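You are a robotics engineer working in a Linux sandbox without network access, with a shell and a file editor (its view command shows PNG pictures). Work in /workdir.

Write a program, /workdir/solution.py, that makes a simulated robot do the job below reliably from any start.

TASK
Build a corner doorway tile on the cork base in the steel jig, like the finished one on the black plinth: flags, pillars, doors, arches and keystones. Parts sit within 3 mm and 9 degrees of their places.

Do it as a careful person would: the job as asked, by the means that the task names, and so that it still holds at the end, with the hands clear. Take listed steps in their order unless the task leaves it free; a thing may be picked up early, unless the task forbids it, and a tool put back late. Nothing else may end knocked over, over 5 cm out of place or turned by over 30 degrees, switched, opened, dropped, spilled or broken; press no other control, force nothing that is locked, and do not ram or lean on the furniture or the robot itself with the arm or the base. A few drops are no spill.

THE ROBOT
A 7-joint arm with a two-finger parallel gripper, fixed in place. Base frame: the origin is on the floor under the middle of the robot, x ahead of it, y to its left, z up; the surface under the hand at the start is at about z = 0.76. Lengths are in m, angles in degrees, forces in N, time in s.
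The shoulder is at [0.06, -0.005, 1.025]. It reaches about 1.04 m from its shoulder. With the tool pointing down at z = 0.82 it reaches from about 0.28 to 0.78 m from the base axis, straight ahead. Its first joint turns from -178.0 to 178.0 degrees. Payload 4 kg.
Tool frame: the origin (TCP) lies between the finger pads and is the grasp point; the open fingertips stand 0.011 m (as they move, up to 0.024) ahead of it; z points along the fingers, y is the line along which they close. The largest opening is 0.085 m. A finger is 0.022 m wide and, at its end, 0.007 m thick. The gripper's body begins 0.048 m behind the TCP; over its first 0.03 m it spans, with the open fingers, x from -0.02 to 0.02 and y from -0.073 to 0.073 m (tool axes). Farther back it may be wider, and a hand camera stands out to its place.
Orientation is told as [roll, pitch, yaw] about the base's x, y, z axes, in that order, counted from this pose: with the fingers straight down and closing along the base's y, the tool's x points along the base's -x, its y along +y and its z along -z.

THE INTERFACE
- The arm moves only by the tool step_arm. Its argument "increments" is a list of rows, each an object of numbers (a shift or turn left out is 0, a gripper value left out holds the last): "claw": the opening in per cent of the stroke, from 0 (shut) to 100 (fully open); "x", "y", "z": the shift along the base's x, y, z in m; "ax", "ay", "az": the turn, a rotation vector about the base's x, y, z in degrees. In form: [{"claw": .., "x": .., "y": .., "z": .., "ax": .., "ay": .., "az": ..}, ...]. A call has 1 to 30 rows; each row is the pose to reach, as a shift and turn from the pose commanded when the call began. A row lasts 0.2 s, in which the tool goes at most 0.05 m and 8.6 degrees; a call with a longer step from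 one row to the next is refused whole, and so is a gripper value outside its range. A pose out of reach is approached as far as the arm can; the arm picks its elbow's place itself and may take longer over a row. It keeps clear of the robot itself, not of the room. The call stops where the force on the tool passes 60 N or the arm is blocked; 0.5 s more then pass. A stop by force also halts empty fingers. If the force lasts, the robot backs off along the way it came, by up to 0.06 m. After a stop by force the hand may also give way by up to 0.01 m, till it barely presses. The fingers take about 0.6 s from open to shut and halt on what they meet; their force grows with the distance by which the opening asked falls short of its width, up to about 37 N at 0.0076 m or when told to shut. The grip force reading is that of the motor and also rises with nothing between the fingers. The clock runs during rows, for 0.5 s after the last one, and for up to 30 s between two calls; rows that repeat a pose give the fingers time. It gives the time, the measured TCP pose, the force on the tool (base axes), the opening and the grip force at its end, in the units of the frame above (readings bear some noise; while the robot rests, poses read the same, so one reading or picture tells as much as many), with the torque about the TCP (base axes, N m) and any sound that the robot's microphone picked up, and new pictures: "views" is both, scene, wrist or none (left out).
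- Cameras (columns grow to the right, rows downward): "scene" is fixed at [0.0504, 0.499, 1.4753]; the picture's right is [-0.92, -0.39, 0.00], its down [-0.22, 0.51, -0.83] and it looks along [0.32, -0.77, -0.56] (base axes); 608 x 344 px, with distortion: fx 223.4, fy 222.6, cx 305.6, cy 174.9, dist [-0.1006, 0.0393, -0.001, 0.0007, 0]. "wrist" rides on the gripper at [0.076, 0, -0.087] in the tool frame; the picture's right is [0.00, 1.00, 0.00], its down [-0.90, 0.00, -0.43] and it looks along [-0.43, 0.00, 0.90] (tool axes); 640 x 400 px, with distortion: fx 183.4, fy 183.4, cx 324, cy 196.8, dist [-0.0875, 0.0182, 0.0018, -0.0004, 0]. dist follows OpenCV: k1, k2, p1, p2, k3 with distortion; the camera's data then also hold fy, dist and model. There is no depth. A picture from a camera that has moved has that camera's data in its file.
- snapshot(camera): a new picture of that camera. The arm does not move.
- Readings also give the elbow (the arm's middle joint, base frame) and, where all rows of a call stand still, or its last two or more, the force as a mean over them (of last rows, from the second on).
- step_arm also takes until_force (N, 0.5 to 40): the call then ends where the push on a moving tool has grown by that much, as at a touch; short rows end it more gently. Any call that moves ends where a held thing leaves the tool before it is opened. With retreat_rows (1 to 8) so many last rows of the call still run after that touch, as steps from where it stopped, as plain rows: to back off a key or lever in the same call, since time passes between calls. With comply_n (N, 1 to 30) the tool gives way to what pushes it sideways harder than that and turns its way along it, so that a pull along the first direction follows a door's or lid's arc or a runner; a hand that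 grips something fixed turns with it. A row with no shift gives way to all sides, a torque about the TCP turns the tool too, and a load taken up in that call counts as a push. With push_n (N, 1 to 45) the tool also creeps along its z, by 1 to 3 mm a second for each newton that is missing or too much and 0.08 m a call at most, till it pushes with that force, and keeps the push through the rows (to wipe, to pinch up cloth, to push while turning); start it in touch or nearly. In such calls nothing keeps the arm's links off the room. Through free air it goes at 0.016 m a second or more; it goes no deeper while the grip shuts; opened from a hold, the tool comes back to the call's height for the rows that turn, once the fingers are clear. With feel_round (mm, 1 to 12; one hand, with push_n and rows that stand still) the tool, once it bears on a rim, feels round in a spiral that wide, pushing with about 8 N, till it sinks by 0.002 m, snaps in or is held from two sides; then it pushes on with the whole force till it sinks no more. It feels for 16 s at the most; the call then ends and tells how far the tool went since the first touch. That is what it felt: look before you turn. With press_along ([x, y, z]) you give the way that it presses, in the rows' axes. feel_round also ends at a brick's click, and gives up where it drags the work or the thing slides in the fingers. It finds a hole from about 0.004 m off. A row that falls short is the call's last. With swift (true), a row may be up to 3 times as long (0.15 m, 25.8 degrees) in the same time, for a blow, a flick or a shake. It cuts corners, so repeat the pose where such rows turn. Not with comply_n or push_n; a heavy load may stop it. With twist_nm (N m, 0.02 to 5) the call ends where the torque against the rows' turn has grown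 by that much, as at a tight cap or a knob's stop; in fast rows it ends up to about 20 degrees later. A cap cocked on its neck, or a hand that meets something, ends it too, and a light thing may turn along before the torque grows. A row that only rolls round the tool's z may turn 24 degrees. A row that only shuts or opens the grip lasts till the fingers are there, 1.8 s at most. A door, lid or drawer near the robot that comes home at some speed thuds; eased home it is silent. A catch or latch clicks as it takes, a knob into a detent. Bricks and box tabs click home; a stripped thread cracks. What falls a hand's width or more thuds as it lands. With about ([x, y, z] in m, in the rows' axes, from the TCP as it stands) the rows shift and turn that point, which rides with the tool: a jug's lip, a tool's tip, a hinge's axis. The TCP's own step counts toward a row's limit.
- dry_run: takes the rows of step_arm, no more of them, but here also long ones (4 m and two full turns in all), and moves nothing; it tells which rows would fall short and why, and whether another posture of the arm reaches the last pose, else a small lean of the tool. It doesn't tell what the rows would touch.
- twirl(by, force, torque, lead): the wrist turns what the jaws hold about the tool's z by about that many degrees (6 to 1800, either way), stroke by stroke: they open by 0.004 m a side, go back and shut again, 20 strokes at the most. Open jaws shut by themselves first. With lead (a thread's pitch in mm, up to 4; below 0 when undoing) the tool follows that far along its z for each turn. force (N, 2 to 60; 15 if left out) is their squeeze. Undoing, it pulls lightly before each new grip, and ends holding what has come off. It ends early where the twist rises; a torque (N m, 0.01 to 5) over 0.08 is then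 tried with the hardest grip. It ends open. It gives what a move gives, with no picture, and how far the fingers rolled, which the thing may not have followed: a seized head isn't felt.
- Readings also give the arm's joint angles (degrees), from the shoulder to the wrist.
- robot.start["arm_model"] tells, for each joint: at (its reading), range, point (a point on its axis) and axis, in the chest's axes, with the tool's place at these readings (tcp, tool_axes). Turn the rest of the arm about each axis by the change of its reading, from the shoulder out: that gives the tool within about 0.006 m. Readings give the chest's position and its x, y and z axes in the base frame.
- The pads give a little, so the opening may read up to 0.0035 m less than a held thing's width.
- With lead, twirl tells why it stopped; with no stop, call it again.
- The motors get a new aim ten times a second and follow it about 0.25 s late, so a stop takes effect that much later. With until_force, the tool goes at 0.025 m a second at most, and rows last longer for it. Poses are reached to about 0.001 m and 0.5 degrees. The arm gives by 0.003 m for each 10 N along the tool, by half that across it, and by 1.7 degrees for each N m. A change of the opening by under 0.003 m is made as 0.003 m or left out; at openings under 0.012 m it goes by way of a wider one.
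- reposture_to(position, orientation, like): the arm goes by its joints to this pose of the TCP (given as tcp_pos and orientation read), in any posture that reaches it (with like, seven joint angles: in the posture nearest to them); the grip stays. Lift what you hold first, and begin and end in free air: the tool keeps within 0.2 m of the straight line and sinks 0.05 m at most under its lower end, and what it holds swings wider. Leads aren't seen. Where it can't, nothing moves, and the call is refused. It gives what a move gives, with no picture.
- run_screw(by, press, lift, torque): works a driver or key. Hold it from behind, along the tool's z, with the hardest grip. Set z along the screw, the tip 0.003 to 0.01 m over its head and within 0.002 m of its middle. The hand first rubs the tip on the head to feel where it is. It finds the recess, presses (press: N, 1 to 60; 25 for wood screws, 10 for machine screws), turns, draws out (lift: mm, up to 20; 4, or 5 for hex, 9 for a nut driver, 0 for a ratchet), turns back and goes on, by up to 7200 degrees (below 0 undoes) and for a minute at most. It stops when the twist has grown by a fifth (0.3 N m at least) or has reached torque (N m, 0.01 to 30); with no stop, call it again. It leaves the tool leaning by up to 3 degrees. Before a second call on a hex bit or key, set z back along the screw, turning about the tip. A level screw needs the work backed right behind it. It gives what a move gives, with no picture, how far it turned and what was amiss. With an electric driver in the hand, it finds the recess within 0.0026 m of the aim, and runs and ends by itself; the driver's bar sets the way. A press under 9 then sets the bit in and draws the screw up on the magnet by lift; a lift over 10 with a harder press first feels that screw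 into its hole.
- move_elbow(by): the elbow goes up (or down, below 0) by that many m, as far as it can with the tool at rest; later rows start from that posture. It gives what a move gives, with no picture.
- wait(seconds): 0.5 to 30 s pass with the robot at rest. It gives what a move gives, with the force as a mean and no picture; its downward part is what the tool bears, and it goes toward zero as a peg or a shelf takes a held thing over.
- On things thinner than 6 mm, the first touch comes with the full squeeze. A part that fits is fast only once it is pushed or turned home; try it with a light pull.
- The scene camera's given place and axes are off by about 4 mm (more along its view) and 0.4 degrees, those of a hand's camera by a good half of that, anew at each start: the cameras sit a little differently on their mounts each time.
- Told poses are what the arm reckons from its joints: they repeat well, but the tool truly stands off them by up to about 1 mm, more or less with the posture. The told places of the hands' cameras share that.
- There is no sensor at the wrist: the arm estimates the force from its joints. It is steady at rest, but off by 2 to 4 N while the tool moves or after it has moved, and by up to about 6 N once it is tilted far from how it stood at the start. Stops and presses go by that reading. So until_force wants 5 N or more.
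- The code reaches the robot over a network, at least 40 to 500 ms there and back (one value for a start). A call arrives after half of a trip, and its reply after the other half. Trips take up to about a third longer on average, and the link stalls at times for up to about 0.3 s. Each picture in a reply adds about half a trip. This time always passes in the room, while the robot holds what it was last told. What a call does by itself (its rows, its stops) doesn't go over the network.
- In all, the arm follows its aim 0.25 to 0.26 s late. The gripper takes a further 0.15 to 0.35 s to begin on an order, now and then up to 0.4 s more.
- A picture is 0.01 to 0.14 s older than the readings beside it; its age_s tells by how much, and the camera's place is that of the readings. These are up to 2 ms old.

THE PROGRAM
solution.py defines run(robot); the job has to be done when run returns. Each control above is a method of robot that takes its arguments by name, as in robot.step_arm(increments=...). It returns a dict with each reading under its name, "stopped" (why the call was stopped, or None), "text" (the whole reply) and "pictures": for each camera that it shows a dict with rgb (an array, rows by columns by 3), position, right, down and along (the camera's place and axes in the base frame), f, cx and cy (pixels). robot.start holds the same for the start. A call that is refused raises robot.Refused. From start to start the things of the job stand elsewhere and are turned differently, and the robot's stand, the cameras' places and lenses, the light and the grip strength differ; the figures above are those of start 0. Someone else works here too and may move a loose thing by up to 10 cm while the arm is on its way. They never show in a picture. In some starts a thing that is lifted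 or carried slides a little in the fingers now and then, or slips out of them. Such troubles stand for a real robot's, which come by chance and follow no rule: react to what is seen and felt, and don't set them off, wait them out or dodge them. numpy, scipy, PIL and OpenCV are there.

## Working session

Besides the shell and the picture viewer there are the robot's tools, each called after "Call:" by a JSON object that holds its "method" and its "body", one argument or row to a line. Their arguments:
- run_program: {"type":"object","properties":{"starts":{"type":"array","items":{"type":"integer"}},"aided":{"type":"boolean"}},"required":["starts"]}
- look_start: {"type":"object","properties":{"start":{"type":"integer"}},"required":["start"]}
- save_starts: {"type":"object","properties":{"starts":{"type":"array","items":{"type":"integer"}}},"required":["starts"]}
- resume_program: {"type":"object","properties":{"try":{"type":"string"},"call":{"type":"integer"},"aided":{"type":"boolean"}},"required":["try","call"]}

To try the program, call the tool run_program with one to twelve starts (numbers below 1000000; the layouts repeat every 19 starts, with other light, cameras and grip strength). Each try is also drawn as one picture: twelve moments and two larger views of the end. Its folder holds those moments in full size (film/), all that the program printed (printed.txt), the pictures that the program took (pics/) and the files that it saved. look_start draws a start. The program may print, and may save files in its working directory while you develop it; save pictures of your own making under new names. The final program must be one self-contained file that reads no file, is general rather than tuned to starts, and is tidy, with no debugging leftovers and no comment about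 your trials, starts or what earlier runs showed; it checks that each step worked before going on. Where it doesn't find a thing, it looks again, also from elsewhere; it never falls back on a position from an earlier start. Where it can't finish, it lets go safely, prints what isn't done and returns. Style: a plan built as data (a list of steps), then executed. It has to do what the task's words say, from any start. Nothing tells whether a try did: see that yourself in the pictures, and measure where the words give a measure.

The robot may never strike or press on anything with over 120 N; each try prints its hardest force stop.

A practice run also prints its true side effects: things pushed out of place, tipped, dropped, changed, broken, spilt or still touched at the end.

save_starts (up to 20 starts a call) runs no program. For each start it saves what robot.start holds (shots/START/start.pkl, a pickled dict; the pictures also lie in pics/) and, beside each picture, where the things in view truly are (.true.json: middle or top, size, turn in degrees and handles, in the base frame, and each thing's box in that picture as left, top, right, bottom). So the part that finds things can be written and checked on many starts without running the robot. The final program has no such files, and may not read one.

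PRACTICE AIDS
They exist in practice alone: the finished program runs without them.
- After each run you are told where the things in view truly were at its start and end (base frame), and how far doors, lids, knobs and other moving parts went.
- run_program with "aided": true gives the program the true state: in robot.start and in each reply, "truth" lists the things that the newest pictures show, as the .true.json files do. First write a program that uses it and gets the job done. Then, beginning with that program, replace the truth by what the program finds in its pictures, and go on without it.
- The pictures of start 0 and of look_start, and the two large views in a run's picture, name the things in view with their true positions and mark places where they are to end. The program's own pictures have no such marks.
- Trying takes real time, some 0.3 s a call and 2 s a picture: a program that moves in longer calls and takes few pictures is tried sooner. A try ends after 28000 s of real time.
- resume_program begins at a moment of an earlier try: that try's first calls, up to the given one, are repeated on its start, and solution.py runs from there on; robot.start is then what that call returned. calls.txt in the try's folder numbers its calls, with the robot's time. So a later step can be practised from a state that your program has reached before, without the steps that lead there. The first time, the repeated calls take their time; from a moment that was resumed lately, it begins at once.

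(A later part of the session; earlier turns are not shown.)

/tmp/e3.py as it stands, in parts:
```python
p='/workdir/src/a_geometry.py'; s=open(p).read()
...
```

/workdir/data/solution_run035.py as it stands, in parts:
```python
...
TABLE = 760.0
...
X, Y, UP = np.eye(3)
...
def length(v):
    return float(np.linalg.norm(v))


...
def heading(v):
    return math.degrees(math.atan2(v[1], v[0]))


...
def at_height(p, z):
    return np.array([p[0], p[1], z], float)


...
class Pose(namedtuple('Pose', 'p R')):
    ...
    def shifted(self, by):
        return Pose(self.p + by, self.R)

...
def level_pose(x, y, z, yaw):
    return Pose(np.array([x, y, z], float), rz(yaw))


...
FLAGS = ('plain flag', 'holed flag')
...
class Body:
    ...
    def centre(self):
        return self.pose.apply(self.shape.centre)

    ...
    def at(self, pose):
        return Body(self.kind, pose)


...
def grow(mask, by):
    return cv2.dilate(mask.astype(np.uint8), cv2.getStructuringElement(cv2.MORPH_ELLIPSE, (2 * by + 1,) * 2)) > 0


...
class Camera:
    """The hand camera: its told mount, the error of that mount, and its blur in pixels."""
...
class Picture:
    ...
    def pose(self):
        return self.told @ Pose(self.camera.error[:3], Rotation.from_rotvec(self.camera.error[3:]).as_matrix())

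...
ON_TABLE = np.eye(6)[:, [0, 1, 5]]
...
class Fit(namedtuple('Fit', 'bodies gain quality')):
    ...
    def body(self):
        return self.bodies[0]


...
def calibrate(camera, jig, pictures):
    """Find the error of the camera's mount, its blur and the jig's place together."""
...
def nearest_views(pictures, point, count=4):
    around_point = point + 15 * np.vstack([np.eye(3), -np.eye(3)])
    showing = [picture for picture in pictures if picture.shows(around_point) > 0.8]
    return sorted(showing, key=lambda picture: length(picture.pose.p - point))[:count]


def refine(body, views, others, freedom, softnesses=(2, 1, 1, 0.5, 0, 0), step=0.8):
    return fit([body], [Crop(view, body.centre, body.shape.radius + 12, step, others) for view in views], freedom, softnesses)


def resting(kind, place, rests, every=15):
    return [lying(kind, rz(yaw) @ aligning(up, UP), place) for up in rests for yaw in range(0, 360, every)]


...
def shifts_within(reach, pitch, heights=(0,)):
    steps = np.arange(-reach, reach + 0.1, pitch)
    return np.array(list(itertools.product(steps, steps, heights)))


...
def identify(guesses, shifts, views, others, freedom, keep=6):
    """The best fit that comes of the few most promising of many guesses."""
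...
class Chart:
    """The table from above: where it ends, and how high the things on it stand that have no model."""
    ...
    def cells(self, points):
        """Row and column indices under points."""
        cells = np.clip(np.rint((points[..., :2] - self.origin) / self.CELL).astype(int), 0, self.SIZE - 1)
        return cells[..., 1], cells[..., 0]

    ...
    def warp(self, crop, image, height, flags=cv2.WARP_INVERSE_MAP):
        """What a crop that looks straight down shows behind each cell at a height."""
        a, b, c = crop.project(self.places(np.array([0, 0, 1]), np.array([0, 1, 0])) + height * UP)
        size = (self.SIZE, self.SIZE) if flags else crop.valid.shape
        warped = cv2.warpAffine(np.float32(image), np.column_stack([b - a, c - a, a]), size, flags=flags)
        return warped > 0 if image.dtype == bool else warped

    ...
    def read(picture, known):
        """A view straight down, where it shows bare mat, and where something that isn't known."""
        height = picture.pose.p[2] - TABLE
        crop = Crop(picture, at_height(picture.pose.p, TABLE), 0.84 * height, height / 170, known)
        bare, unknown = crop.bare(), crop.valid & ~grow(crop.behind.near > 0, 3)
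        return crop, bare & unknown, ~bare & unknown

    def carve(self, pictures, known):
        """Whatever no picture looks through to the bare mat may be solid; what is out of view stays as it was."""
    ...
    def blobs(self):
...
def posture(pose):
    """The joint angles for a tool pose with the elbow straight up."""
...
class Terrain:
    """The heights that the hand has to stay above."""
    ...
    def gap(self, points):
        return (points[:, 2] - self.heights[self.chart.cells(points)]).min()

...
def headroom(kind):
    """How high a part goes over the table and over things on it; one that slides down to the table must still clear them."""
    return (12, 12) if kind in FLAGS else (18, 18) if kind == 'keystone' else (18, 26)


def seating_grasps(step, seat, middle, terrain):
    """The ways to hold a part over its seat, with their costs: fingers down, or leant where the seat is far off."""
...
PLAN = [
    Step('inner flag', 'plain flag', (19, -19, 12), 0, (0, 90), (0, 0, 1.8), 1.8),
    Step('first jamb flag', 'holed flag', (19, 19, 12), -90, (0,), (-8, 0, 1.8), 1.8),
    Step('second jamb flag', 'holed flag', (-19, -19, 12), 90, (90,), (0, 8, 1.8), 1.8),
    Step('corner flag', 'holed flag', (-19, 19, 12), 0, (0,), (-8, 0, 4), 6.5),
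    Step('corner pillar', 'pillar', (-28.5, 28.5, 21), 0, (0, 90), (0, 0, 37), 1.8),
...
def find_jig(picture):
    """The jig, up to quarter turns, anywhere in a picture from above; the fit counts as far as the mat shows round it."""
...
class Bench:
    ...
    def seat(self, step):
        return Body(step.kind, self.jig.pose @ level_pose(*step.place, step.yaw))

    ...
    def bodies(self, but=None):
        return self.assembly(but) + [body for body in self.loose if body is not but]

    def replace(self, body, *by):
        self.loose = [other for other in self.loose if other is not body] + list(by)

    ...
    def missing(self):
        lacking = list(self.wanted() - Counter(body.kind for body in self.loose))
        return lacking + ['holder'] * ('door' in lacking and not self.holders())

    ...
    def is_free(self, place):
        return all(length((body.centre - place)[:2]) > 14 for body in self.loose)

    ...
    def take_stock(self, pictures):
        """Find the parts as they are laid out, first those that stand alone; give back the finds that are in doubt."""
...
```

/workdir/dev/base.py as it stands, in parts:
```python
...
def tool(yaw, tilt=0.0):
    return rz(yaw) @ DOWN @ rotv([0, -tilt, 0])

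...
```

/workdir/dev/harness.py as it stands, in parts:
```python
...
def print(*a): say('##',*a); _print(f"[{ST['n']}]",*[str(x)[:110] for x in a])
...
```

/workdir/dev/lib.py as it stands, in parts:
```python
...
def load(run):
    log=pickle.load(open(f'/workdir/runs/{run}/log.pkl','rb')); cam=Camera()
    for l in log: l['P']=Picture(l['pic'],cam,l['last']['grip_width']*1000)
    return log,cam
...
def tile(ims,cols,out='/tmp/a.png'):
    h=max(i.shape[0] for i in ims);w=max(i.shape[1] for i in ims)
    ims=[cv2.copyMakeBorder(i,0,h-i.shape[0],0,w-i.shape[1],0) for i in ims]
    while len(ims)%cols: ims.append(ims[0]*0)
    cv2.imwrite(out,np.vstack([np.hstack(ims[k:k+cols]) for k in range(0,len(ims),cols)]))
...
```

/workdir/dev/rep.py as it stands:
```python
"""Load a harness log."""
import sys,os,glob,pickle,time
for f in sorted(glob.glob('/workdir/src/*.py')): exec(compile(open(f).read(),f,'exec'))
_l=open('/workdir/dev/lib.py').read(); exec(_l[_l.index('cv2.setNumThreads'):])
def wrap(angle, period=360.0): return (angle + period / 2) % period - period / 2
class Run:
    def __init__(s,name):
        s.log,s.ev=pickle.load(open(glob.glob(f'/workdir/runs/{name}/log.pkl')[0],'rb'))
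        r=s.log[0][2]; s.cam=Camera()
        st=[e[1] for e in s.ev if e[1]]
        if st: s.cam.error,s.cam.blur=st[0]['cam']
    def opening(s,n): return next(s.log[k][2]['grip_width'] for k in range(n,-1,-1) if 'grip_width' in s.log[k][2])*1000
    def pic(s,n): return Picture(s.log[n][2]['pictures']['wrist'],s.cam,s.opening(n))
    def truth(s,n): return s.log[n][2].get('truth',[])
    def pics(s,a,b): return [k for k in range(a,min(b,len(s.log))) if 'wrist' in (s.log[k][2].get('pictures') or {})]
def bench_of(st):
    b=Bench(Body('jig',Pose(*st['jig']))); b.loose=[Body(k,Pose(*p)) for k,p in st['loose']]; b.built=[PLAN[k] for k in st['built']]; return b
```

View /workdir/runs/035_start466/film.png

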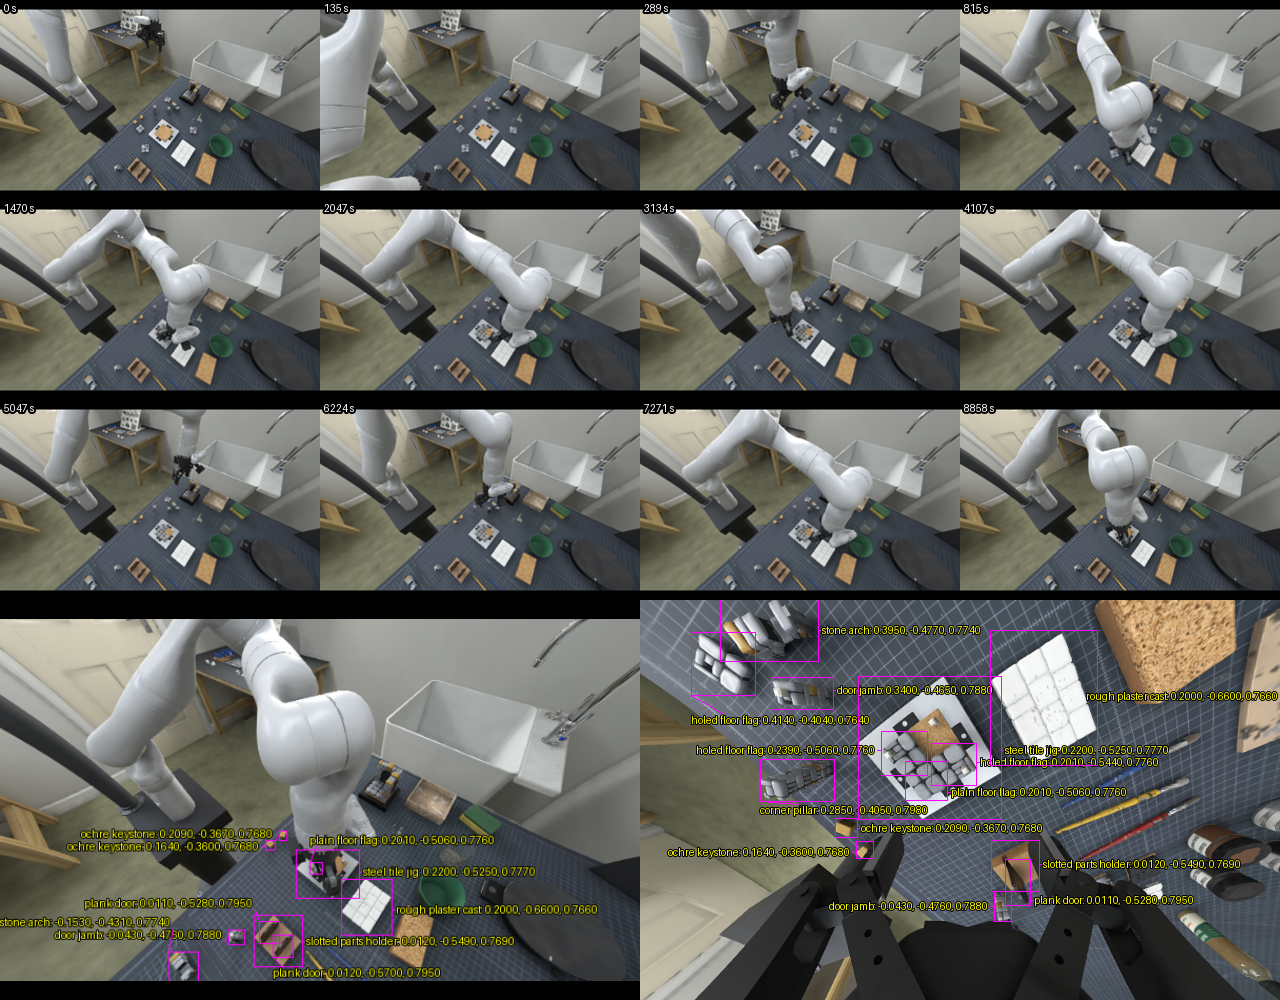

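```bash
cd /workdir; ls runs/035_start466/pics | head -8; cat runs/035_start466/pics/$(ls runs/035_start466/pics | grep json | sed -n 3p) | head -40; sed -n '/cv2.setNumThreads/,$p' dev/lib.py | head -40; cat dev/jigfind2.py | head -30
```

```text
000_scene.json
000_scene.png
000_wrist.json
000_wrist.png
004_wrist.json
004_wrist.png
006_wrist.json
006_wrist.png
{"position": [0.5793, -0.2914, 1.1367], "right": [-0.4871, -0.8733, 0.0003], "down": [-0.7878, 0.4395, 0.4315], "along": [-0.377, 0.2099, -0.9021], "f": 183.4, "cx": 324.0, "cy": 196.8, "fy": 183.4, "dist": [-0.0875, 0.0182, 0.0018, -0.0004, 0], "model": "radial", "age_s": 0.044}cv2.setNumThreads(1)
np.set_printoptions(precision=2, suppress=True, linewidth=200)
KIND={'holed floor flag':'holed flag','plain floor flag':'plain flag','corner pillar':'pillar','door jamb':'jamb','plank door':'door','stone arch':'arch','ochre keystone':'keystone','steel tile jig':'jig','slotted parts holder':'holder'}
DOWN = np.diag([-1.0, 1.0, -1.0])
def tool_of(r): return Pose(1000*np.array(r['tcp_pos']), Rotation.from_euler('xyz', r['orientation'], degrees=True).as_matrix() @ DOWN)
_a=np.radians(25.5)
MOUNT=Pose(np.array([76.,0,-87]),np.column_stack([[0,1,0],[-np.cos(_a),0,-np.sin(_a)],[-np.sin(_a),0,np.cos(_a)]]))
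def body_of(t): return Body(KIND[t['name']], level_pose(t['centre'][0]*1000,t['centre'][1]*1000,t['foot_top_z'][0]*1000,t['yaw']))
def load(run):
    log=pickle.load(open(f'/workdir/runs/{run}/log.pkl','rb')); cam=Camera()
    for l in log: l['P']=Picture(l['pic'],cam,l['last']['grip_width']*1000)
    return log,cam
def show(crop,bodies,scale=3):
    layer=crop.draw(crop.behind,bodies); e=crop.expected(layer); r=crop.misfit(e); s=features(crop.seen)
    def col(f):
        y=np.exp(f[...,0]*.09)-.25; w=f[...,1]*.025; w=w/np.maximum(.1,1-2.5*np.abs(w))*(y+.25)-.14*y
        return np.clip(np.dstack([y-w*.6,y+w*.1,y+w*.5])*95,0,255).astype(np.uint8)
    rr=np.clip(128+np.dstack([r[...,0]-r[...,1],r[...,0],r[...,0]+r[...,1]])*22,0,255).astype(np.uint8)
    return cv2.resize(np.hstack([col(s)*crop.valid[...,None],col(e),rr]),None,fx=scale,fy=scale,interpolation=cv2.INTER_NEAREST)
def tile(ims,cols,out='/tmp/a.png'):
    h=max(i.shape[0] for i in ims);w=max(i.shape[1] for i in ims)
    ims=[cv2.copyMakeBorder(i,0,h-i.shape[0],0,w-i.shape[1],0) for i in ims]
    while len(ims)%cols: ims.append(ims[0]*0)
    cv2.imwrite(out,np.vstack([np.hstack(ims[k:k+cols]) for k in range(0,len(ims),cols)]))
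RUNS=['011_start100','011_start102','011_start105']+[f'012_start{k}' for k in (101,106,107,112,114,115)]

def load_tex():
    for k in ('plain flag','holed flag','pillar','jamb','arch','door'):
        skin,col,w=pickle.load(open(f'/workdir/data/tex_{k}.pkl','rb')); SHAPES[k].paint(col[cKDTree(skin).query(SHAPES[k].skin)[1]])
def truths(log): return [body_of(t) for t in {(t['name'],tuple(t['centre'])):t for l in log for t in l['truth'] if t['name'] in KIND}.values()]
exec(open('/workdir/dev/rep.py').read())
def stats(f,p):
    b=f.body; crop=Crop(p,b.centre,b.shape.radius+12,2.0); layer=crop.draw(crop.behind,[b]); own=(layer.near>0)
    ring=grow(own,8)&~grow(own,2)&crop.valid
    br,wa=np.moveaxis(blur(crop.seen,.8),-1,0); bare=(np.abs(wa)<0.03+0.045*br)&(br<1.6)&(br>0.35)
    wo,wi=crop.costs([b]); area=(own&crop.valid).sum()*4
    return f'q {f.quality:.2f} g {f.gain:6.0f} res/area {wi/max(area,1):.2f} ring {bare[ring].mean():.2f} shown {p.shows(b.corners):.2f}'
for name in sys.argv[1:]:
    r=Run(name.split('/')[-1]); r.cam=Camera()
    T=[t for l in r.log[-14:] for t in l[2].get('truth') or [] if t['name']=='steel tile jig']; c=np.array(T[-1]['centre'])*1000
    out=[]
    for k in r.pics(1,30)[:2]:
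        p=r.pic(k); cv2.fillConvexPoly(p.free,cv2.convexHull(np.int32(p.project(box_points([(c[0]-80,c[0]+80),(c[1]-80,c[1]+80),(760,780)],20)))),0); f=find_jig(p); out.append(f'err {length((f.body.centre-c)[:2]):4.0f} '+stats(f,p))
    print(name[-12:],f'r {length((c-SHOULDER)[:2]):.0f} rel {wrap(heading(c-SHOULDER)-heading(1000*np.array(r.log[0][2]["tcp_pos"])-SHOULDER)):4.0f}',' | '.join(out),flush=True)
```

```bash
cd /workdir; export OMP_NUM_THREADS=1 OPENBLAS_NUM_THREADS=1; cat > dev/plain.py <<'E'
"""Replay helpers for runs without a harness log."""
exec(open('/workdir/dev/rep.py').read())
import json
def plain_pic(run,n,cam,opening=85):
    d=json.load(open(f'/workdir/runs/{run}/pics/{n:03d}_wrist.json')); d['rgb']=cv2.imread(f'/workdir/runs/{run}/pics/{n:03d}_wrist.png')[...,::-1].copy()
    return Picture(d,cam,opening)
def numbers(run): return sorted(int(os.path.basename(f).split('_')[0]) for f in glob.glob(f'/workdir/runs/{run}/pics/*_wrist.json'))
def first_survey(run):
    ns=numbers(run)[1:]; cam=Camera(); P=[plain_pic(run,n,cam) for n in ns[:40]]
    k=next(i for i in range(len(P)) if i>=7 and abs(P[i].tool.p[2]-925)<4)
    pics=P[k-8:k]; jig=find_jig(pics[0]).body; jig=calibrate(cam,jig,pics)
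    jig=max((refine(jig.at(jig.pose@level_pose(0,0,0,y)),pics,[],ON_TABLE,(),1.0) for y in (0,90,180,270)),key=merit).body
    jig=calibrate(cam,jig,pics)
    return cam,jig,pics,P[k:k+15],ns[k+15:]
E
cat > /tmp/r466.py <<'E'
exec(open('/workdir/dev/plain.py').read())
run='035_start466'; cam,jig,cal,sweep,rest=first_survey(run)
pickle.dump((cam.error,cam.blur,tuple(jig.pose)),open('/tmp/466.pkl','wb'))
print(cam.error,cam.blur,jig.centre)
pics=cal+sweep; b=Bench(jig); b.chart=Chart(jig.pose.p,pics)
t=np.array([414,-404,764.])
adm=b.admit
def admit(fs,d=0):
    for f in sorted(fs,key=lambda f:-f.quality):
        if f.quality>.3 and b.is_free(f.body.centre): print('  ',f.body.kind,f'{f.quality:.2f}',f.body.centre.round(),round(heading(f.body.pose.R[:,0])))
    adm(fs,d); print(b.missing())
b.admit=admit
b.chart.carve(pics,b.bodies())
for bl in b.chart.blobs():
    if length(bl.centre-jig.centre)<450: print('blob',bl.centre.round(),bl.size.round())
t0=time.time(); d=b.take_stock(pics); print(time.time()-t0)
print([(x.kind,x.centre.round()) for x in b.loose])
print('table at',b.chart.table[b.chart.cells(t)])
cv2.imwrite('/tmp/a.png',np.dstack([b.chart.table*80,np.minimum(b.chart.clutter*2,255),np.minimum(b.chart.odd[1]*30,255)]).astype(np.uint8)[::-1])
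for kind in FLAGS:
    f=identify(resting(kind,t,[UP]),shifts_within(4,2),nearest_views(pics,t),[x for x in b.bodies() if length(x.centre-t)>20],ON_TABLE); print(kind,f.quality,f.gain,f.body.centre,heading(f.body.pose.R[:,0]))
E
time python3 /tmp/r466.py
```

```text
[-1.06 -1.64  0.62  0.   -0.    0.  ] 0.8 [ 219.66 -525.31  776.5 ]
blob [ 203. -772.  760.] [ 88. 124.]
blob [  78. -736.  760.] [ 20. 146.]
blob [  31. -707.  760.] [ 22. 171.]
blob [ 320. -764.  760.] [47. 85.]
blob [ -26. -697.  760.] [ 28. 144.]
blob [ 435. -748.  760.] [26. 46.]
blob [-122. -706.  760.] [50. 64.]
blob [ 201. -659.  760.] [ 80. 106.]
blob [ 542. -632.  760.] [ 56. 118.]
blob [-126. -634.  760.] [62. 71.]
blob [ 329. -639.  760.] [37. 40.]
blob [-203. -630.  760.] [54. 64.]
blob [ 419. -627.  760.] [28. 51.]
blob [  13. -548.  760.] [78. 94.]
blob [ 542. -504.  760.] [110. 156.]
blob [  98. -504.  760.] [35. 37.]
blob [ 395. -474.  760.] [30. 67.]
blob [ -43. -476.  760.] [24. 32.]
blob [ 342. -465.  760.] [25. 30.]
blob [-154. -428.  760.] [28. 66.]
blob [ 156. -411.  760.] [37. 39.]
blob [ 412. -403.  760.] [41. 43.]
blob [ 287. -403.  760.] [27. 33.]
blob [ 209. -367.  760.] [30. 31.]
blob [ 164. -360.  760.] [28. 34.]
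   plain flag 0.85 [ 155. -410.  764.] 174
   holed flag 0.85 [  97. -504.  764.] -135
   keystone 0.83 [ 164. -361.  768.] 3
   keystone 0.83 [ 209. -367.  768.] 120
   holed flag 0.82 [ 330. -640.  764.] -153
   holed flag 0.81 [ 414. -403.  764.] -76
   arch 0.79 [-153. -431.  773.] 92
   arch 0.76 [ 395. -477.  773.] 75
   holder 0.76 [  12. -549.  769.] -179
   pillar 0.74 [ 285. -405.  798.] 137
   jamb 0.73 [ 340. -465.  788.] -39
   jamb 0.72 [ -43. -476.  788.] 65
   plain flag 0.46 [-201. -708.  764.] -4
   plain flag 0.43 [-202. -621.  764.] 95
   pillar 0.36 [ 434. -762.  798.] 0
['door']
   plain flag 0.46 [-201. -708.  764.] -4
   plain flag 0.43 [-202. -621.  764.] 95
   pillar 0.36 [ 434. -762.  798.] 0
[]
41.95493531227112
[('plain flag', array([ 155., -410.,  764.])), ('holed flag', array([  97., -504.,  764.])), ('keystone', array([ 164., -361.,  768.])), ('keystone', array([ 209., -367.,  768.])), ('holed flag', array([ 330., -640.,  764.])), ('holed flag', array([ 414., -403.,  764.])), ('arch', array([-153., -431.,  773.])), ('arch', array([ 395., -477.,  773.])), ('holder', array([  12., -549.,  769.])), ('pillar', array([ 285., -405.,  798.])), ('jamb', array([ 340., -465.,  788.])), ('jamb', array([ -43., -476.,  788.])), ('door', array([  11., -528.,  794.])), ('door', array([  12., -570.,  794.]))]
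table at True
plain flag 0.6420514 6317.3286 [ 413.95 -402.53  763.8 ] 103.706512785647
holed flag 0.80755895 7946.63 [ 414.22 -403.33  763.8 ] -76.17684015845359
real	0m58.309s
user	0m57.079s
sys	0m0.463s
```

```bash
cd /workdir; export OMP_NUM_THREADS=1 OPENBLAS_NUM_THREADS=1; cat > /tmp/r469.py <<'E'
exec(open('/workdir/dev/plain.py').read())
run='035_start469'; cam,jig,cal,sweep,rest=first_survey(run)
print(jig.centre,heading(jig.pose.R[:,0]))
pics=cal+sweep; b=Bench(jig); b.chart=Chart(jig.pose.p,pics); b.take_stock(pics); b.chart.carve(pics,b.bodies())
pickle.dump((cam.error,cam.blur,tuple(jig.pose),b.chart.clutter,b.chart.table,b.chart.unseen,b.chart.origin,[(x.kind,tuple(x.pose)) for x in b.loose]),open('/tmp/469.pkl','wb'))
for k,step in enumerate(PLAN):
    b.built=PLAN[:k]; seat=b.seat(step); T=Terrain(b.chart,b.bodies(),4,12)
    S=seating_grasps(step,seat,jig.centre,T)
    lift=UP * (max(18, *headroom(step.kind)) - T.gap(seat.corners))
    print(step.name,lift[2],[(round(c,2),posture(seat.pose@g.tool).round(),posture((seat.pose@g.tool).shifted(lift)).round()) for c,g,w in S])
E
time python3 /tmp/r469.py
```

```text
[ 219.79 -675.87  776.5 ] -179.98635099222352
inner flag 18.0 [(np.float64(0.36), array([ -78.,   63.,    0.,   47.,   -0.,   70., -102.]), array([ -78.,   62.,    0.,   46.,   -0.,   72., -102.])), (np.float64(-0.13), array([-78.,  63.,   0.,  47.,  -0.,  70.,  78.]), array([-78.,  62.,   0.,  46.,  -0.,  72.,  78.])), (np.float64(-0.19), array([-78.,  63.,   0.,  47.,  -0.,  70., -12.]), array([-78.,  62.,   0.,  46.,  -0.,  72., -12.]))]
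first jamb flag 39.0 [(np.float64(0.97), array([-79.,  74.,   0.,  22.,  -0.,  84., -11.]), array([-79.,  73.,   0.,  17.,  -0.,  89., -11.]))]
second jamb flag 39.0 [(np.float64(0.34), array([-74.,  65.,   0.,  42.,  -0.,  73.,  74.]), array([-74.,  63.,   0.,  39.,  -0.,  77.,  74.])), (np.float64(-0.05), array([ -74.,   65.,    0.,   42.,   -0.,   73., -106.]), array([ -74.,   63.,    0.,   39.,   -0.,   77., -106.]))]
corner flag 39.0 [(np.float64(0.67), array([ -77.,   73.,    0.,   25.,   -5.,   81., -102.]), array([ -77.,   71.,    0.,   21.,   -5.,   86., -103.])), (np.float64(1.11), array([-77.,  73.,   0.,  25.,  -5.,  81.,  78.]), array([-77.,  71.,   0.,  21.,  -5.,  86.,  77.]))]
corner pillar 38.0 [(np.float64(1.4), array([-88.,  70.,   0.,  30., -30.,  80., -86.]), array([-88.,  69.,   0.,  27., -30.,  84., -89.])), (np.float64(2.43), array([-88.,  70.,   0.,  30., -30.,  80.,  94.]), array([-88.,  69.,   0.,  27., -30.,  84.,  91.])), (np.float64(0.89), array([-74.,  62.,   0.,  43.,   3.,  66., -17.]), array([-74.,  60.,   0.,  39.,   3.,  71., -17.])), (np.float64(1.23), array([-74.,  62.,   0.,  43.,   3.,  66., 163.]), array([-74.,  60.,   0.,  39.,   3.,  71., 163.]))]
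first jamb 38.0 [(np.float64(1.57), array([-88.,  70.,   0.,  31., -20.,  79., -88.]), array([-88.,  69.,   0.,  27., -20.,  84., -89.])), (np.float64(1.22), array([-88.,  70.,   0.,  31., -20.,  79.,  92.]), array([-88.,  69.,   0.,  27., -20.,  84.,  91.]))]
second jamb 38.0 [(np.float64(1.39), array([-74.,  63.,   0.,  44.,  -0.,  73., 164.]), array([-74.,  61.,   0.,  42.,  -0.,  78., 164.])), (np.float64(-0.28), array([-74.,  63.,   0.,  44.,  -0.,  73., -16.]), array([-74.,  61.,   0.,  42.,  -0.,  78., -16.]))]
first door 101.20001220703125 [(np.float64(1.95), array([-90.,  70.,   0.,  31., -30.,  81., -84.]), array([-90.,  69.,   0.,  15., -30.,  95., -93.])), (np.float64(2.48), array([-90.,  70.,   0.,  31., -30.,  81.,  96.]), array([-90.,  69.,   0.,  15., -30.,  95.,  87.]))]
second door 101.20001220703125 [(np.float64(1.43), array([-74.,  61.,   0.,  43.,   1.,  71., 163.]), array([-74.,  59.,   0.,  30.,   1.,  87., 164.])), (np.float64(0.42), array([-74.,  61.,   0.,  43.,   1.,  71., -17.]), array([-74.,  59.,   0.,  30.,   1.,  87., -16.]))]
first arch 53.20001220703125 [(np.float64(1.82), array([-92.,  69.,   0.,  29., -30.,  83., -84.]), array([-92.,  68.,   0.,  22., -30.,  90., -88.])), (np.float64(2.25), array([-92.,  69.,   0.,  29., -30.,  83.,  96.]), array([-92.,  68.,   0.,  22., -30.,  90.,  92.]))]
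second arch 53.20001220703125 [(np.float64(1.47), array([-74.,  63.,   0.,  36.,  -0.,  81., 164.]), array([-74.,  62.,   0.,  28.,  -0.,  90., 164.])), (np.float64(0.04), array([-74.,  63.,   0.,  36.,  -0.,  81., -16.]), array([-74.,  62.,   0.,  28.,  -0.,  90., -16.]))]
first keystone 28.799987792968864 [(np.float64(1.59), array([-90.,  69.,   0.,  28., -30.,  85., -86.]), array([-90.,  68.,   0.,  24., -30.,  88., -89.])), (np.float64(2.44), array([-90.,  69.,   0.,  28., -30.,  85.,  94.]), array([-90.,  68.,   0.,  24., -30.,  88.,  91.]))]
second keystone 28.799987792968864 [(np.float64(1.33), array([-74.,  60.,   0.,  40.,   1.,  75., 163.]), array([-74.,  59.,   0.,  36.,   1.,  80., 164.])), (np.float64(0.38), array([-74.,  60.,   0.,  40.,   1.,  75., -17.]), array([-74.,  59.,   0.,  36.,   1.,  80., -16.]))]
real	1m3.850s
user	1m3.097s
sys	0m0.345s
```

```bash
cd /workdir; export OMP_NUM_THREADS=1 OPENBLAS_NUM_THREADS=1; cat > /tmp/p.py <<'E'
import json,glob,os,numpy as np
run='035_start466'
ns=sorted(int(os.path.basename(f).split('_')[0]) for f in glob.glob(f'/workdir/runs/{run}/pics/*_wrist.json'))
print(' '.join(f"{n}:{(np.array(json.load(open(f'/workdir/runs/{run}/pics/{n:03d}_wrist.json'))['position'])*1000).round().astype(int).tolist()}".replace(' ','') for n in ns[:260]))
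E
python3 /tmp/p.py; sed -n 150,520p runs/035_start466/calls.txt | awk '{d=$2-p; if (d>9) print $0, d; p=$2}'
```

```text
0:[406,-237,1122] 4:[579,-291,1137] 6:[219,-528,1067] 9:[276,-555,988] 12:[249,-465,986] 14:[200,-468,1037] 17:[237,-581,1037] 19:[159,-493,987] 22:[187,-581,987] 24:[218,-523,988] 28:[490,-425,1011] 30:[359,-426,1012] 33:[229,-425,1012] 35:[99,-426,1012] 38:[-31,-426,1012] 40:[-160,-426,1012] 43:[-160,-615,1013] 45:[-31,-616,1011] 48:[100,-615,1012] 50:[231,-616,1011] 52:[360,-615,1012] 55:[489,-615,1012] 57:[411,-526,1107] 60:[159,-526,1107] 63:[-90,-525,1108] 66:[-163,-565,930] 68:[-190,-650,969] 71:[-103,-678,931] 73:[-76,-591,931] 76:[-163,-563,930] 78:[-189,-651,968] 80:[-103,-679,930] 83:[-76,-590,932] 85:[113,-602,930] 88:[128,-692,930] 90:[219,-677,931] 92:[204,-586,931] 95:[-149,-566,931] 97:[-173,-653,937] 99:[-85,-679,930] 102:[-60,-589,932] 104:[177,-607,930] 106:[201,-695,931] 109:[290,-671,931] 111:[267,-582,931] 114:[177,-607,930] 116:[202,-695,931] 118:[290,-672,930] 121:[267,-582,932] 123:[-230,-648,967] 125:[-254,-717,959] 128:[-167,-738,997] 130:[-144,-681,938] 133:[96,-403,900] 135:[215,-417,899] 137:[146,-485,887] 143:[200,-582,899] 153:[202,-437,933] 155:[131,-506,933] 159:[219,-525,1068] 163:[489,-426,1012] 165:[361,-425,1011] 167:[230,-425,1012] 170:[99,-425,1012] 172:[-31,-426,1011] 174:[-160,-426,1012] 176:[-160,-616,1012] 178:[-32,-616,1011] 180:[100,-615,1012] 182:[229,-616,1012] 185:[360,-615,1011] 187:[489,-615,1013] 189:[410,-526,1106] 191:[160,-525,1107] 193:[-91,-526,1107] 196:[164,-495,995] 198:[188,-582,992] 200:[278,-555,994] 202:[250,-468,994] 205:[145,-497,946] 207:[169,-586,946] 209:[258,-563,945] 211:[233,-474,946] 214:[166,-480,946] 216:[194,-567,946] 218:[282,-540,946] 220:[253,-452,946] 223:[86,-523,942] 225:[99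,-614,942] 227:[191,-602,943] 229:[177,-512,941] 232:[162,-494,953] 234:[190,-584,953] 236:[276,-555,954] 238:[251,-467,953] 241:[-163,-563,931] 243:[-190,-651,968] 245:[-102,-679,930] 247:[-76,-590,931] 249:[-162,-564,931] 251:[-190,-651,967] 253:[-102,-679,931] 255:[-75,-591,931] 258:[-230,-650,962] 260:[-253,-718,959] 262:[-167,-739,997] 264:[-144,-681,938] 266:[-226,-562,931] 268:[-260,-646,959] 270:[-177,-683,977] 272:[-141,-597,930] 274:[-225,-560,931] 277:[-262,-646,959] 279:[-176,-682,977] 281:[-141,-597,931] 283:[-229,-650,962] 285:[-254,-718,959] 287:[-167,-739,997] 289:[-144,-682,938] 291:[-226,-561,930] 294:[-261,-646,959] 296:[-177,-682,976] 298:[-141,-597,931] 300:[-226,-561,931] 302:[-262,-646,958] 304:[-176,-682,976] 306:[-141,-598,931] 308:[179,-607,931] 311:[201,-696,930] 313:[291,-672,930] 315:[266,-583,931] 317:[178,-608,931] 319:[202,-696,930] 321:[291,-672,931] 323:[266,-583,931] 325:[178,-609,930] 327:[203,-696,932] 329:[291,-673,930] 332:[266,-585,931] 334:[179,-608,930] 336:[202,-697,930] 338:[291,-673,930] 340:[266,-584,932] 342:[114,-602,930] 344:[129,-692,931] 346:[221,-678,930] 348:[204,-587,931] 350:[115,-602,930] 353:[129,-693,931] 355:[220,-677,931] 357:[205,-586,931] 359:[115,-602,930] 361:[132,-693,931] 363:[222,-676,931] 365:[205,-586,931] 367:[116,-603,931] 369:[131,-693,930] 371:[222,-677,931] 374:[206,-586,932] 376:[178,-648,930] 378:[200,-737,930] 380:[288,-715,931] 382:[266,-625,930] 384:[115,-644,931] 386:[128,-733,959] 388:[218,-720,931] 390:[206,-629,930] 392:[114,-643,930] 394:[129,-735,959] 396:[221,-720,931] 399:[205,-629,931] 401:[178,-648,931] 403:[200,-738,930] 405:[289,-715,931] 407:[266,-625,930] 409:[158,-589,914] 411:[58,-521,944] 413:[155,-486,895] 419:[200,-628,917] 427:[201,-474,933] 429:[130,-544,932] 432:[220,-525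,1068] 434:[277,-668,930] 436:[383,-613,900] 438:[369,-714,886] 446:[322,-506,917] 454:[240,-436,932] 456:[168,-506,933] 458:[220,-526,1067] 462:[490,-425,1012] 464:[359,-425,1011] 466:[230,-425,1012] 468:[100,-425,1011] 470:[-31,-426,1013] 472:[-160,-426,1011] 474:[-160,-615,1013] 476:[-30,-616,1012] 478:[100,-616,1011] 480:[230,-615,1012] 482:[359,-615,1012] 484:[490,-614,1011] 486:[409,-526,1108] 489:[160,-526,1107] 491:[-90,-526,1106] 493:[162,-494,994] 495:[189,-582,993] 497:[277,-556,993] 499:[251,-469,993] 501:[141,-617,944] 503:[160,-706,944] 505:[249,-689,943] 507:[231,-599,944] 510:[141,-522,948] 512:[163,-612,949] 514:[252,-590,949] 516:[230,-501,949] 518:[-14,-660,935] 520:[-18,-751,936] 522:[74,-756,934] 524:[78,-665,935] 527:[169,-472,953] 529:[200,-559,952] 531:[287,-530,953] 533:[257,-444,953] 535:[-232,-637,968] 537:[-260,-713,944] 539:[-172,-736,998] 541:[-146,-670,945] 544:[167,-499,948] 546:[196,-587,948] 548:[283,-560,947] 550:[256,-471,948] 552:[162,-495,953] 554:[189,-582,953] 556:[277,-556,953] 558:[250,-468,954] 561:[-162,-563,930] 563:[-189,-651,968] 565:[-102,-678,930] 567:[-76,-591,932] 569:[-162,-563,930] 571:[-190,-651,968] 573:[-102,-678,930] 575:[-75,-592,931] 577:[-229,-649,961] 579:[-254,-718,959] 581:[-166,-739,997] 583:[-144,-681,939] 585:[-226,-561,930] 587:[-261,-646,959] 589:[-176,-682,976] 591:[-141,-596,932] 593:[-225,-561,930] 595:[-261,-646,960] 597:[-177,-682,976] 600:[-140,-597,932] 602:[-230,-649,961] 604:[-253,-717,959] 606:[-167,-738,998] 608:[-144,-682,938]
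150 318.4 s step_arm 318.4
164 345.6 s step_arm 12.2
172 375.8 s step_arm 19.7
180 415.1 s step_arm 28.7
188 449.8 s step_arm 24
196 483.6 s step_arm 23.2
204 529.1 s step_arm 35
445 971.5 s step_arm 12
453 994.6 s step_arm 12.5
461 1031.2 s step_arm 26.1
469 1066.8 s step_arm 24.8
477 1102.3 s step_arm 26.1
485 1139.2 s step_arm 26.4
493 1174.2 s step_arm 25.9
501 1211.4 s step_arm 26.7
509 1257.0 s step_arm 35.1
```

```bash
cd /workdir; export OMP_NUM_THREADS=1 OPENBLAS_NUM_THREADS=1; cat > /tmp/c.py <<'E'
exec(open('/workdir/dev/plain.py').read())
run='035_start466'; e,bl,jp=pickle.load(open('/tmp/466.pkl','rb')); cam=Camera(); cam.error,cam.blur=e,bl; jig=Body('jig',Pose(*jp))
ns=numbers(run)[2:25]; print(ns); pics=[plain_pic(run,n,cam) for n in ns]
c=Chart(jig.pose.p,pics)
votes=np.zeros((2,600,600))
for p in pics:
    crop,bare,_=c.read(p,[]); votes+=[c.warp(crop,bare,0),c.warp(crop,crop.valid,0)]
m=~grow(votes[0]<np.maximum(2,.8*votes[1]),3); labels,_=ndimage.label(m); sizes=np.bincount(labels.ravel())[1:]; print(np.sort(sizes)[::-1][:10])
big=np.isin(labels,1+np.flatnonzero(sizes>.1*sizes.max()))
a=np.dstack([c.table*90,big*255,m*255]).astype(np.uint8); cv2.circle(a,tuple(int(v) for v in c.cells(np.array([414,-404,0.]))[::-1]),10,(255,255,255),1)
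b=(votes[0]/np.maximum(votes[1],1)*255).astype(np.uint8)
im=np.hstack([a[::-1],cv2.cvtColor(b[::-1],cv2.COLOR_GRAY2BGR)])
r=np.hstack([cv2.imread(f'/workdir/runs/{run}/pics/{n:03d}_wrist.png') for n in (28,30)])[:,:1200]
cv2.imwrite('/tmp/a.png',np.vstack([im,r]))
E
python3 /tmp/c.py
```

```text
[6, 9, 12, 14, 17, 19, 22, 24, 28, 30, 33, 35, 38, 40, 43, 45, 48, 50, 52, 55, 57, 60, 63]
[30584 24149  1436  1242   954   350   202   153    80    68]
```

View /tmp/a.png

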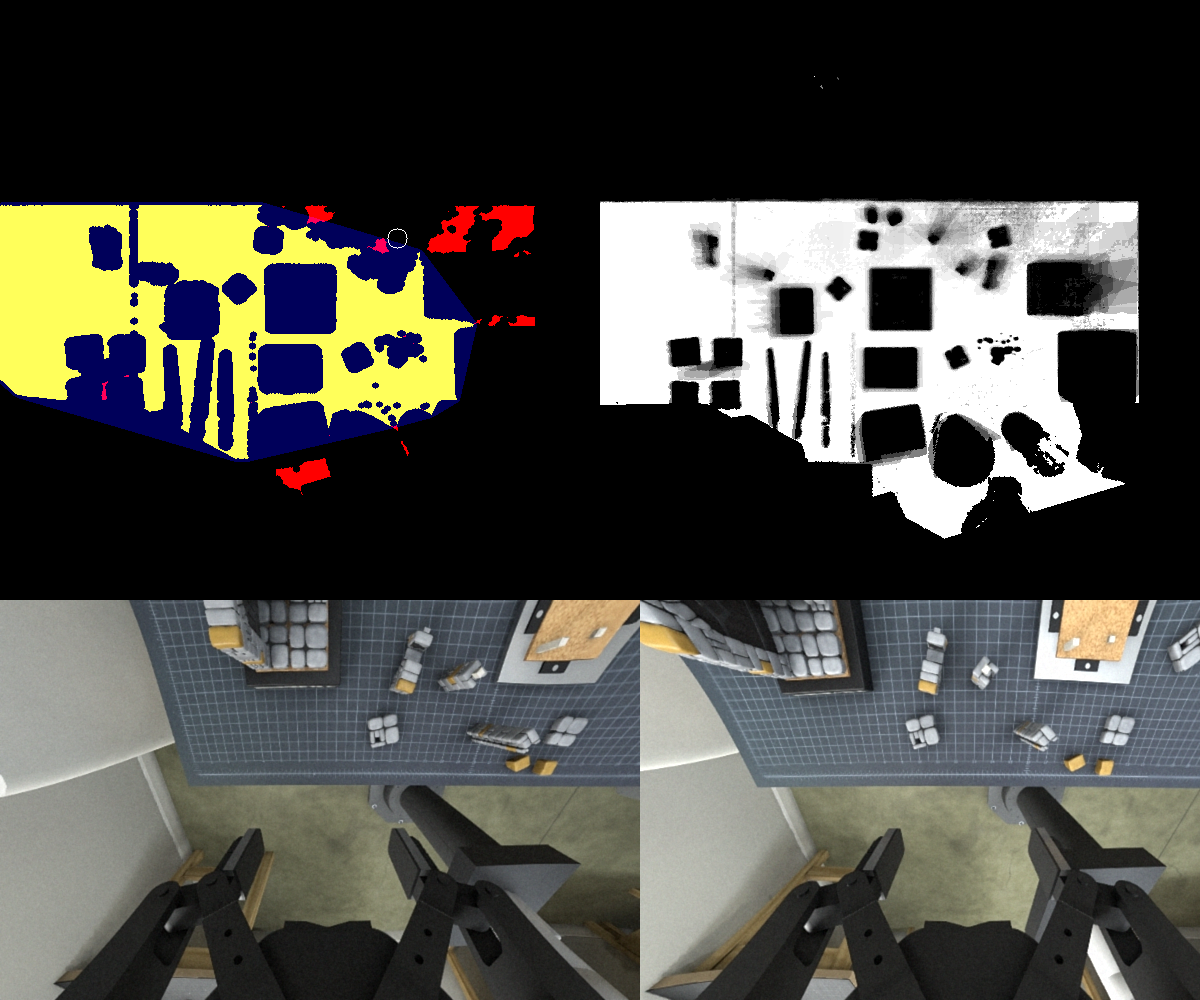

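```bash
cd /workdir; export OMP_NUM_THREADS=1 OPENBLAS_NUM_THREADS=1; ls -d runs/* | wc -l; for r in runs/*; do echo -n "$(basename $r):$(ls $r/pics 2>/dev/null | wc -l) "; done | fold -w 200 | tail -22; df -h /workdir | tail -1
cat > dev/votes.py <<'E'
exec(open('/workdir/dev/plain.py').read())
os.makedirs('/tmp/votes',exist_ok=True)
for run in sys.argv[1:]:
    run=os.path.basename(run)
    try:
        ns=numbers(run)[1:45]; cam=Camera(); P=[plain_pic(run,n,cam) for n in ns[:14]]
        k=next(i for i in range(len(P)) if i>=7 and abs(P[i].tool.p[2]-925)<4)
        P=P[k-8:]+[plain_pic(run,n,cam) for n in ns[14:k+15]]
    except Exception as e: print(run,'skip',e); continue
    c=Chart.__new__(Chart); centre=at_height(P[0].pose.p,TABLE); c.origin=centre[:2]-600
    V=[]
    for p in P:
        crop,bare,_=c.read(p,[]); V.append([c.warp(crop,bare,0),c.warp(crop,crop.valid,0)])
    np.savez_compressed(f'/tmp/votes/{run}.npz',V=np.array(V),origin=c.origin)
E
R=$(ls -d runs/02[5-9]_* runs/03[0-5]_*); echo $R | wc -w; (time (echo $R | xargs -n 8 -P 2 python3 dev/votes.py)) 2>&1 | tail -20
```

```text
156
011_start100:82 011_start101:6 011_start102:86 011_start103:6 011_start104:6 011_start105:90 012_start101:118 012_start106:128 012_start107:120 012_start112:114 012_start114:130 012_start115:134 016_s
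tart300:832 016_start301:388 016_start302:296 016_start303:816 016_start304:402 016_start305:280 017_start306:240 017_start307:316 017_start309:396 017_start310:300 017_start311:292 017_start312:242 0
17_start313:254 017_start315:308 018_start308:538 018_start314:524 018_start316:516 018_start317:194 018_start318:696 018_start320:698 018_start328:536 018_start329:618 019_start321:240 019_start322:2
48 019_start324:242 019_start331:284 019_start336:244 019_start355:290 020_start308:162 021_start342:4 021_start344:4 021_start347:4 021_start348:4 021_start351:4 021_start354:4 022_start342:562 022_s
tart344:488 022_start347:726 022_start348:1182 022_start351:1060 022_start354:522 023_start380:250 023_start381:242 023_start382:242 023_start383:354 023_start384:294 023_start385:312 023_start386:370
 023_start387:294 023_start388:242 023_start389:338 023_start390:242 023_start391:258 024_start392:266 024_start393:256 024_start394:276 024_start395:256 024_start396:304 024_start397:242 024_start398
:250 024_start399:242 024_start400:242 024_start401:286 024_start402:302 024_start403:248 025_start404:608 025_start405:490 025_start406:562 025_start407:786 025_start408:532 025_start409:880 025_star
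t410:620 025_start411:578 026_start401:122 026_start404:260 026_start407:122 026_start410:318 027_start404:250 027_start410:272 028_start404:256 028_start410:72 029_start402:228 029_start404:326 029_s
tart410:304 030_start412:294 030_start413:362 030_start414:256 030_start415:324 030_start416:294 030_start417:250 030_start418:254 030_start419:286 030_start420:242 030_start421:276 030_start422:284 0
30_start423:308 031_start415:384 031_start422:248 031_start424:258 031_start425:294 031_start426:242 031_start427:256 031_start428:368 031_start429:258 031_start430:310 031_start431:92 031_start432:31
8 031_start433:256 032_start412:300 032_start415:436 032_start428:286 032_start431:246 032_start434:362 032_start435:364 032_start436:250 032_start437:242 032_start438:420 032_start439:388 032_start44
0:258 032_start441:294 033_start442:706 033_start443:394 033_start444:462 033_start445:346 033_start446:332 033_start450:320 034_start442:402 034_start447:310 034_start448:338 034_start449:332 034_sta
rt451:464 034_start452:396 035_start460:248 035_start461:270 035_start462:270 035_start463:302 035_start464:286 035_start465:266 035_start466:3404 035_start467:310 035_start468:268 035_start469:216 03
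5_start470:302 035_start471:352 /dev/vda        252G   33G   49G  40% /
79

real	2m5.400s
user	3m57.317s
sys	0m5.294s
```

```bash
cd /workdir; export OMP_NUM_THREADS=1 OPENBLAS_NUM_THREADS=1; (ls -d runs/01[6-9]_* runs/02[2-4]_* | xargs -n 8 -P 1 python3 dev/votes.py > /tmp/votes.log 2>&1 &) ; cat > dev/outline.py <<'E'
exec(open('/workdir/dev/plain.py').read())
def hull(m):
    return cv2.fillConvexPoly(np.zeros((600,600),np.uint8),cv2.convexHull(np.int32(np.argwhere(m)[:,::-1])),1)>0
def old(v):
    labels,_=ndimage.label(~grow(v[0]<np.maximum(2,.8*v[1]),3)); s=np.bincount(labels.ravel())[1:]
    return np.isin(labels,1+np.flatnonzero(s>.1*s.max()))
def new(v,th=float(os.environ.get('TH',.6))):
    m=ndimage.median_filter(v[0]>=np.maximum(2,th*v[1]),5)
    labels,_=ndimage.label(~grow(~m,3)); s=np.bincount(labels.ravel())[1:]
    return np.isin(labels,1+np.flatnonzero(s>.1*s.max()))
seen={}; rows=[]
for f in sorted(glob.glob('/tmp/votes/*.npz')): seen[f.split('start')[1][:-4]]=f
for n,f in seen.items():
    v=np.load(f)['V'].sum(0); a,b=hull(old(v)),hull(new(v)); rows.append(((b&~grow(a,3)).sum()*4/100,(a&~grow(b,3)).sum()*4/100,n,v,a,b))
rows.sort(key=lambda r:-r[0]-r[1]); print(len(rows),[(r[2],int(r[0]),int(r[1])) for r in rows])
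ims=[]
for g,l,n,v,a,b in rows[:20]:
    im=cv2.cvtColor((v[0]/np.maximum(v[1],1)*200).astype(np.uint8),cv2.COLOR_GRAY2BGR)
    for m,col in ((a,(0,0,255)),(b,(0,255,0))): cv2.drawContours(im,cv2.findContours(np.uint8(m),0,2)[0],-1,col,3)
    im=cv2.resize(im[::-1],(320,320),interpolation=cv2.INTER_AREA); cv2.putText(im,n,(2,14),0,.5,(0,255,255)); ims.append(im)
tile(ims,5)
E
python3 dev/outline.py
```

```text
63 [('466', 280, 0), ('408', 205, 0), ('437', 199, 0), ('419', 174, 0), ('438', 168, 0), ('450', 160, 0), ('406', 153, 0), ('427', 153, 0), ('418', 152, 0), ('431', 148, 0), ('434', 147, 0), ('412', 142, 0), ('415', 139, 0), ('465', 136, 0), ('432', 133, 0), ('469', 131, 0), ('409', 130, 0), ('470', 129, 0), ('411', 121, 0), ('430', 120, 0), ('447', 117, 0), ('444', 116, 0), ('410', 111, 0), ('445', 110, 0), ('449', 110, 0), ('468', 107, 0), ('471', 94, 0), ('467', 89, 0), ('439', 87, 0), ('464', 86, 0), ('414', 82, 0), ('441', 81, 0), ('401', 80, 0), ('429', 78, 0), ('448', 76, 0), ('426', 73, 0), ('422', 73, 0), ('433', 73, 0), ('420', 72, 0), ('407', 67, 0), ('460', 67, 0), ('452', 65, 0), ('402', 60, 0), ('440', 57, 0), ('428', 44, 0), ('405', 42, 0), ('461', 38, 0), ('446', 36, 0), ('425', 36, 0), ('421', 33, 0), ('463', 33, 0), ('413', 27, 0), ('435', 23, 0), ('451', 3, 0), ('462', 2, 0), ('423', 1, 0), ('416', 0, 0), ('436', 0, 0), ('417', 0, 0), ('404', 0, 0), ('424', 0, 0), ('442', 0, 0), ('443', 0, 0)]
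```

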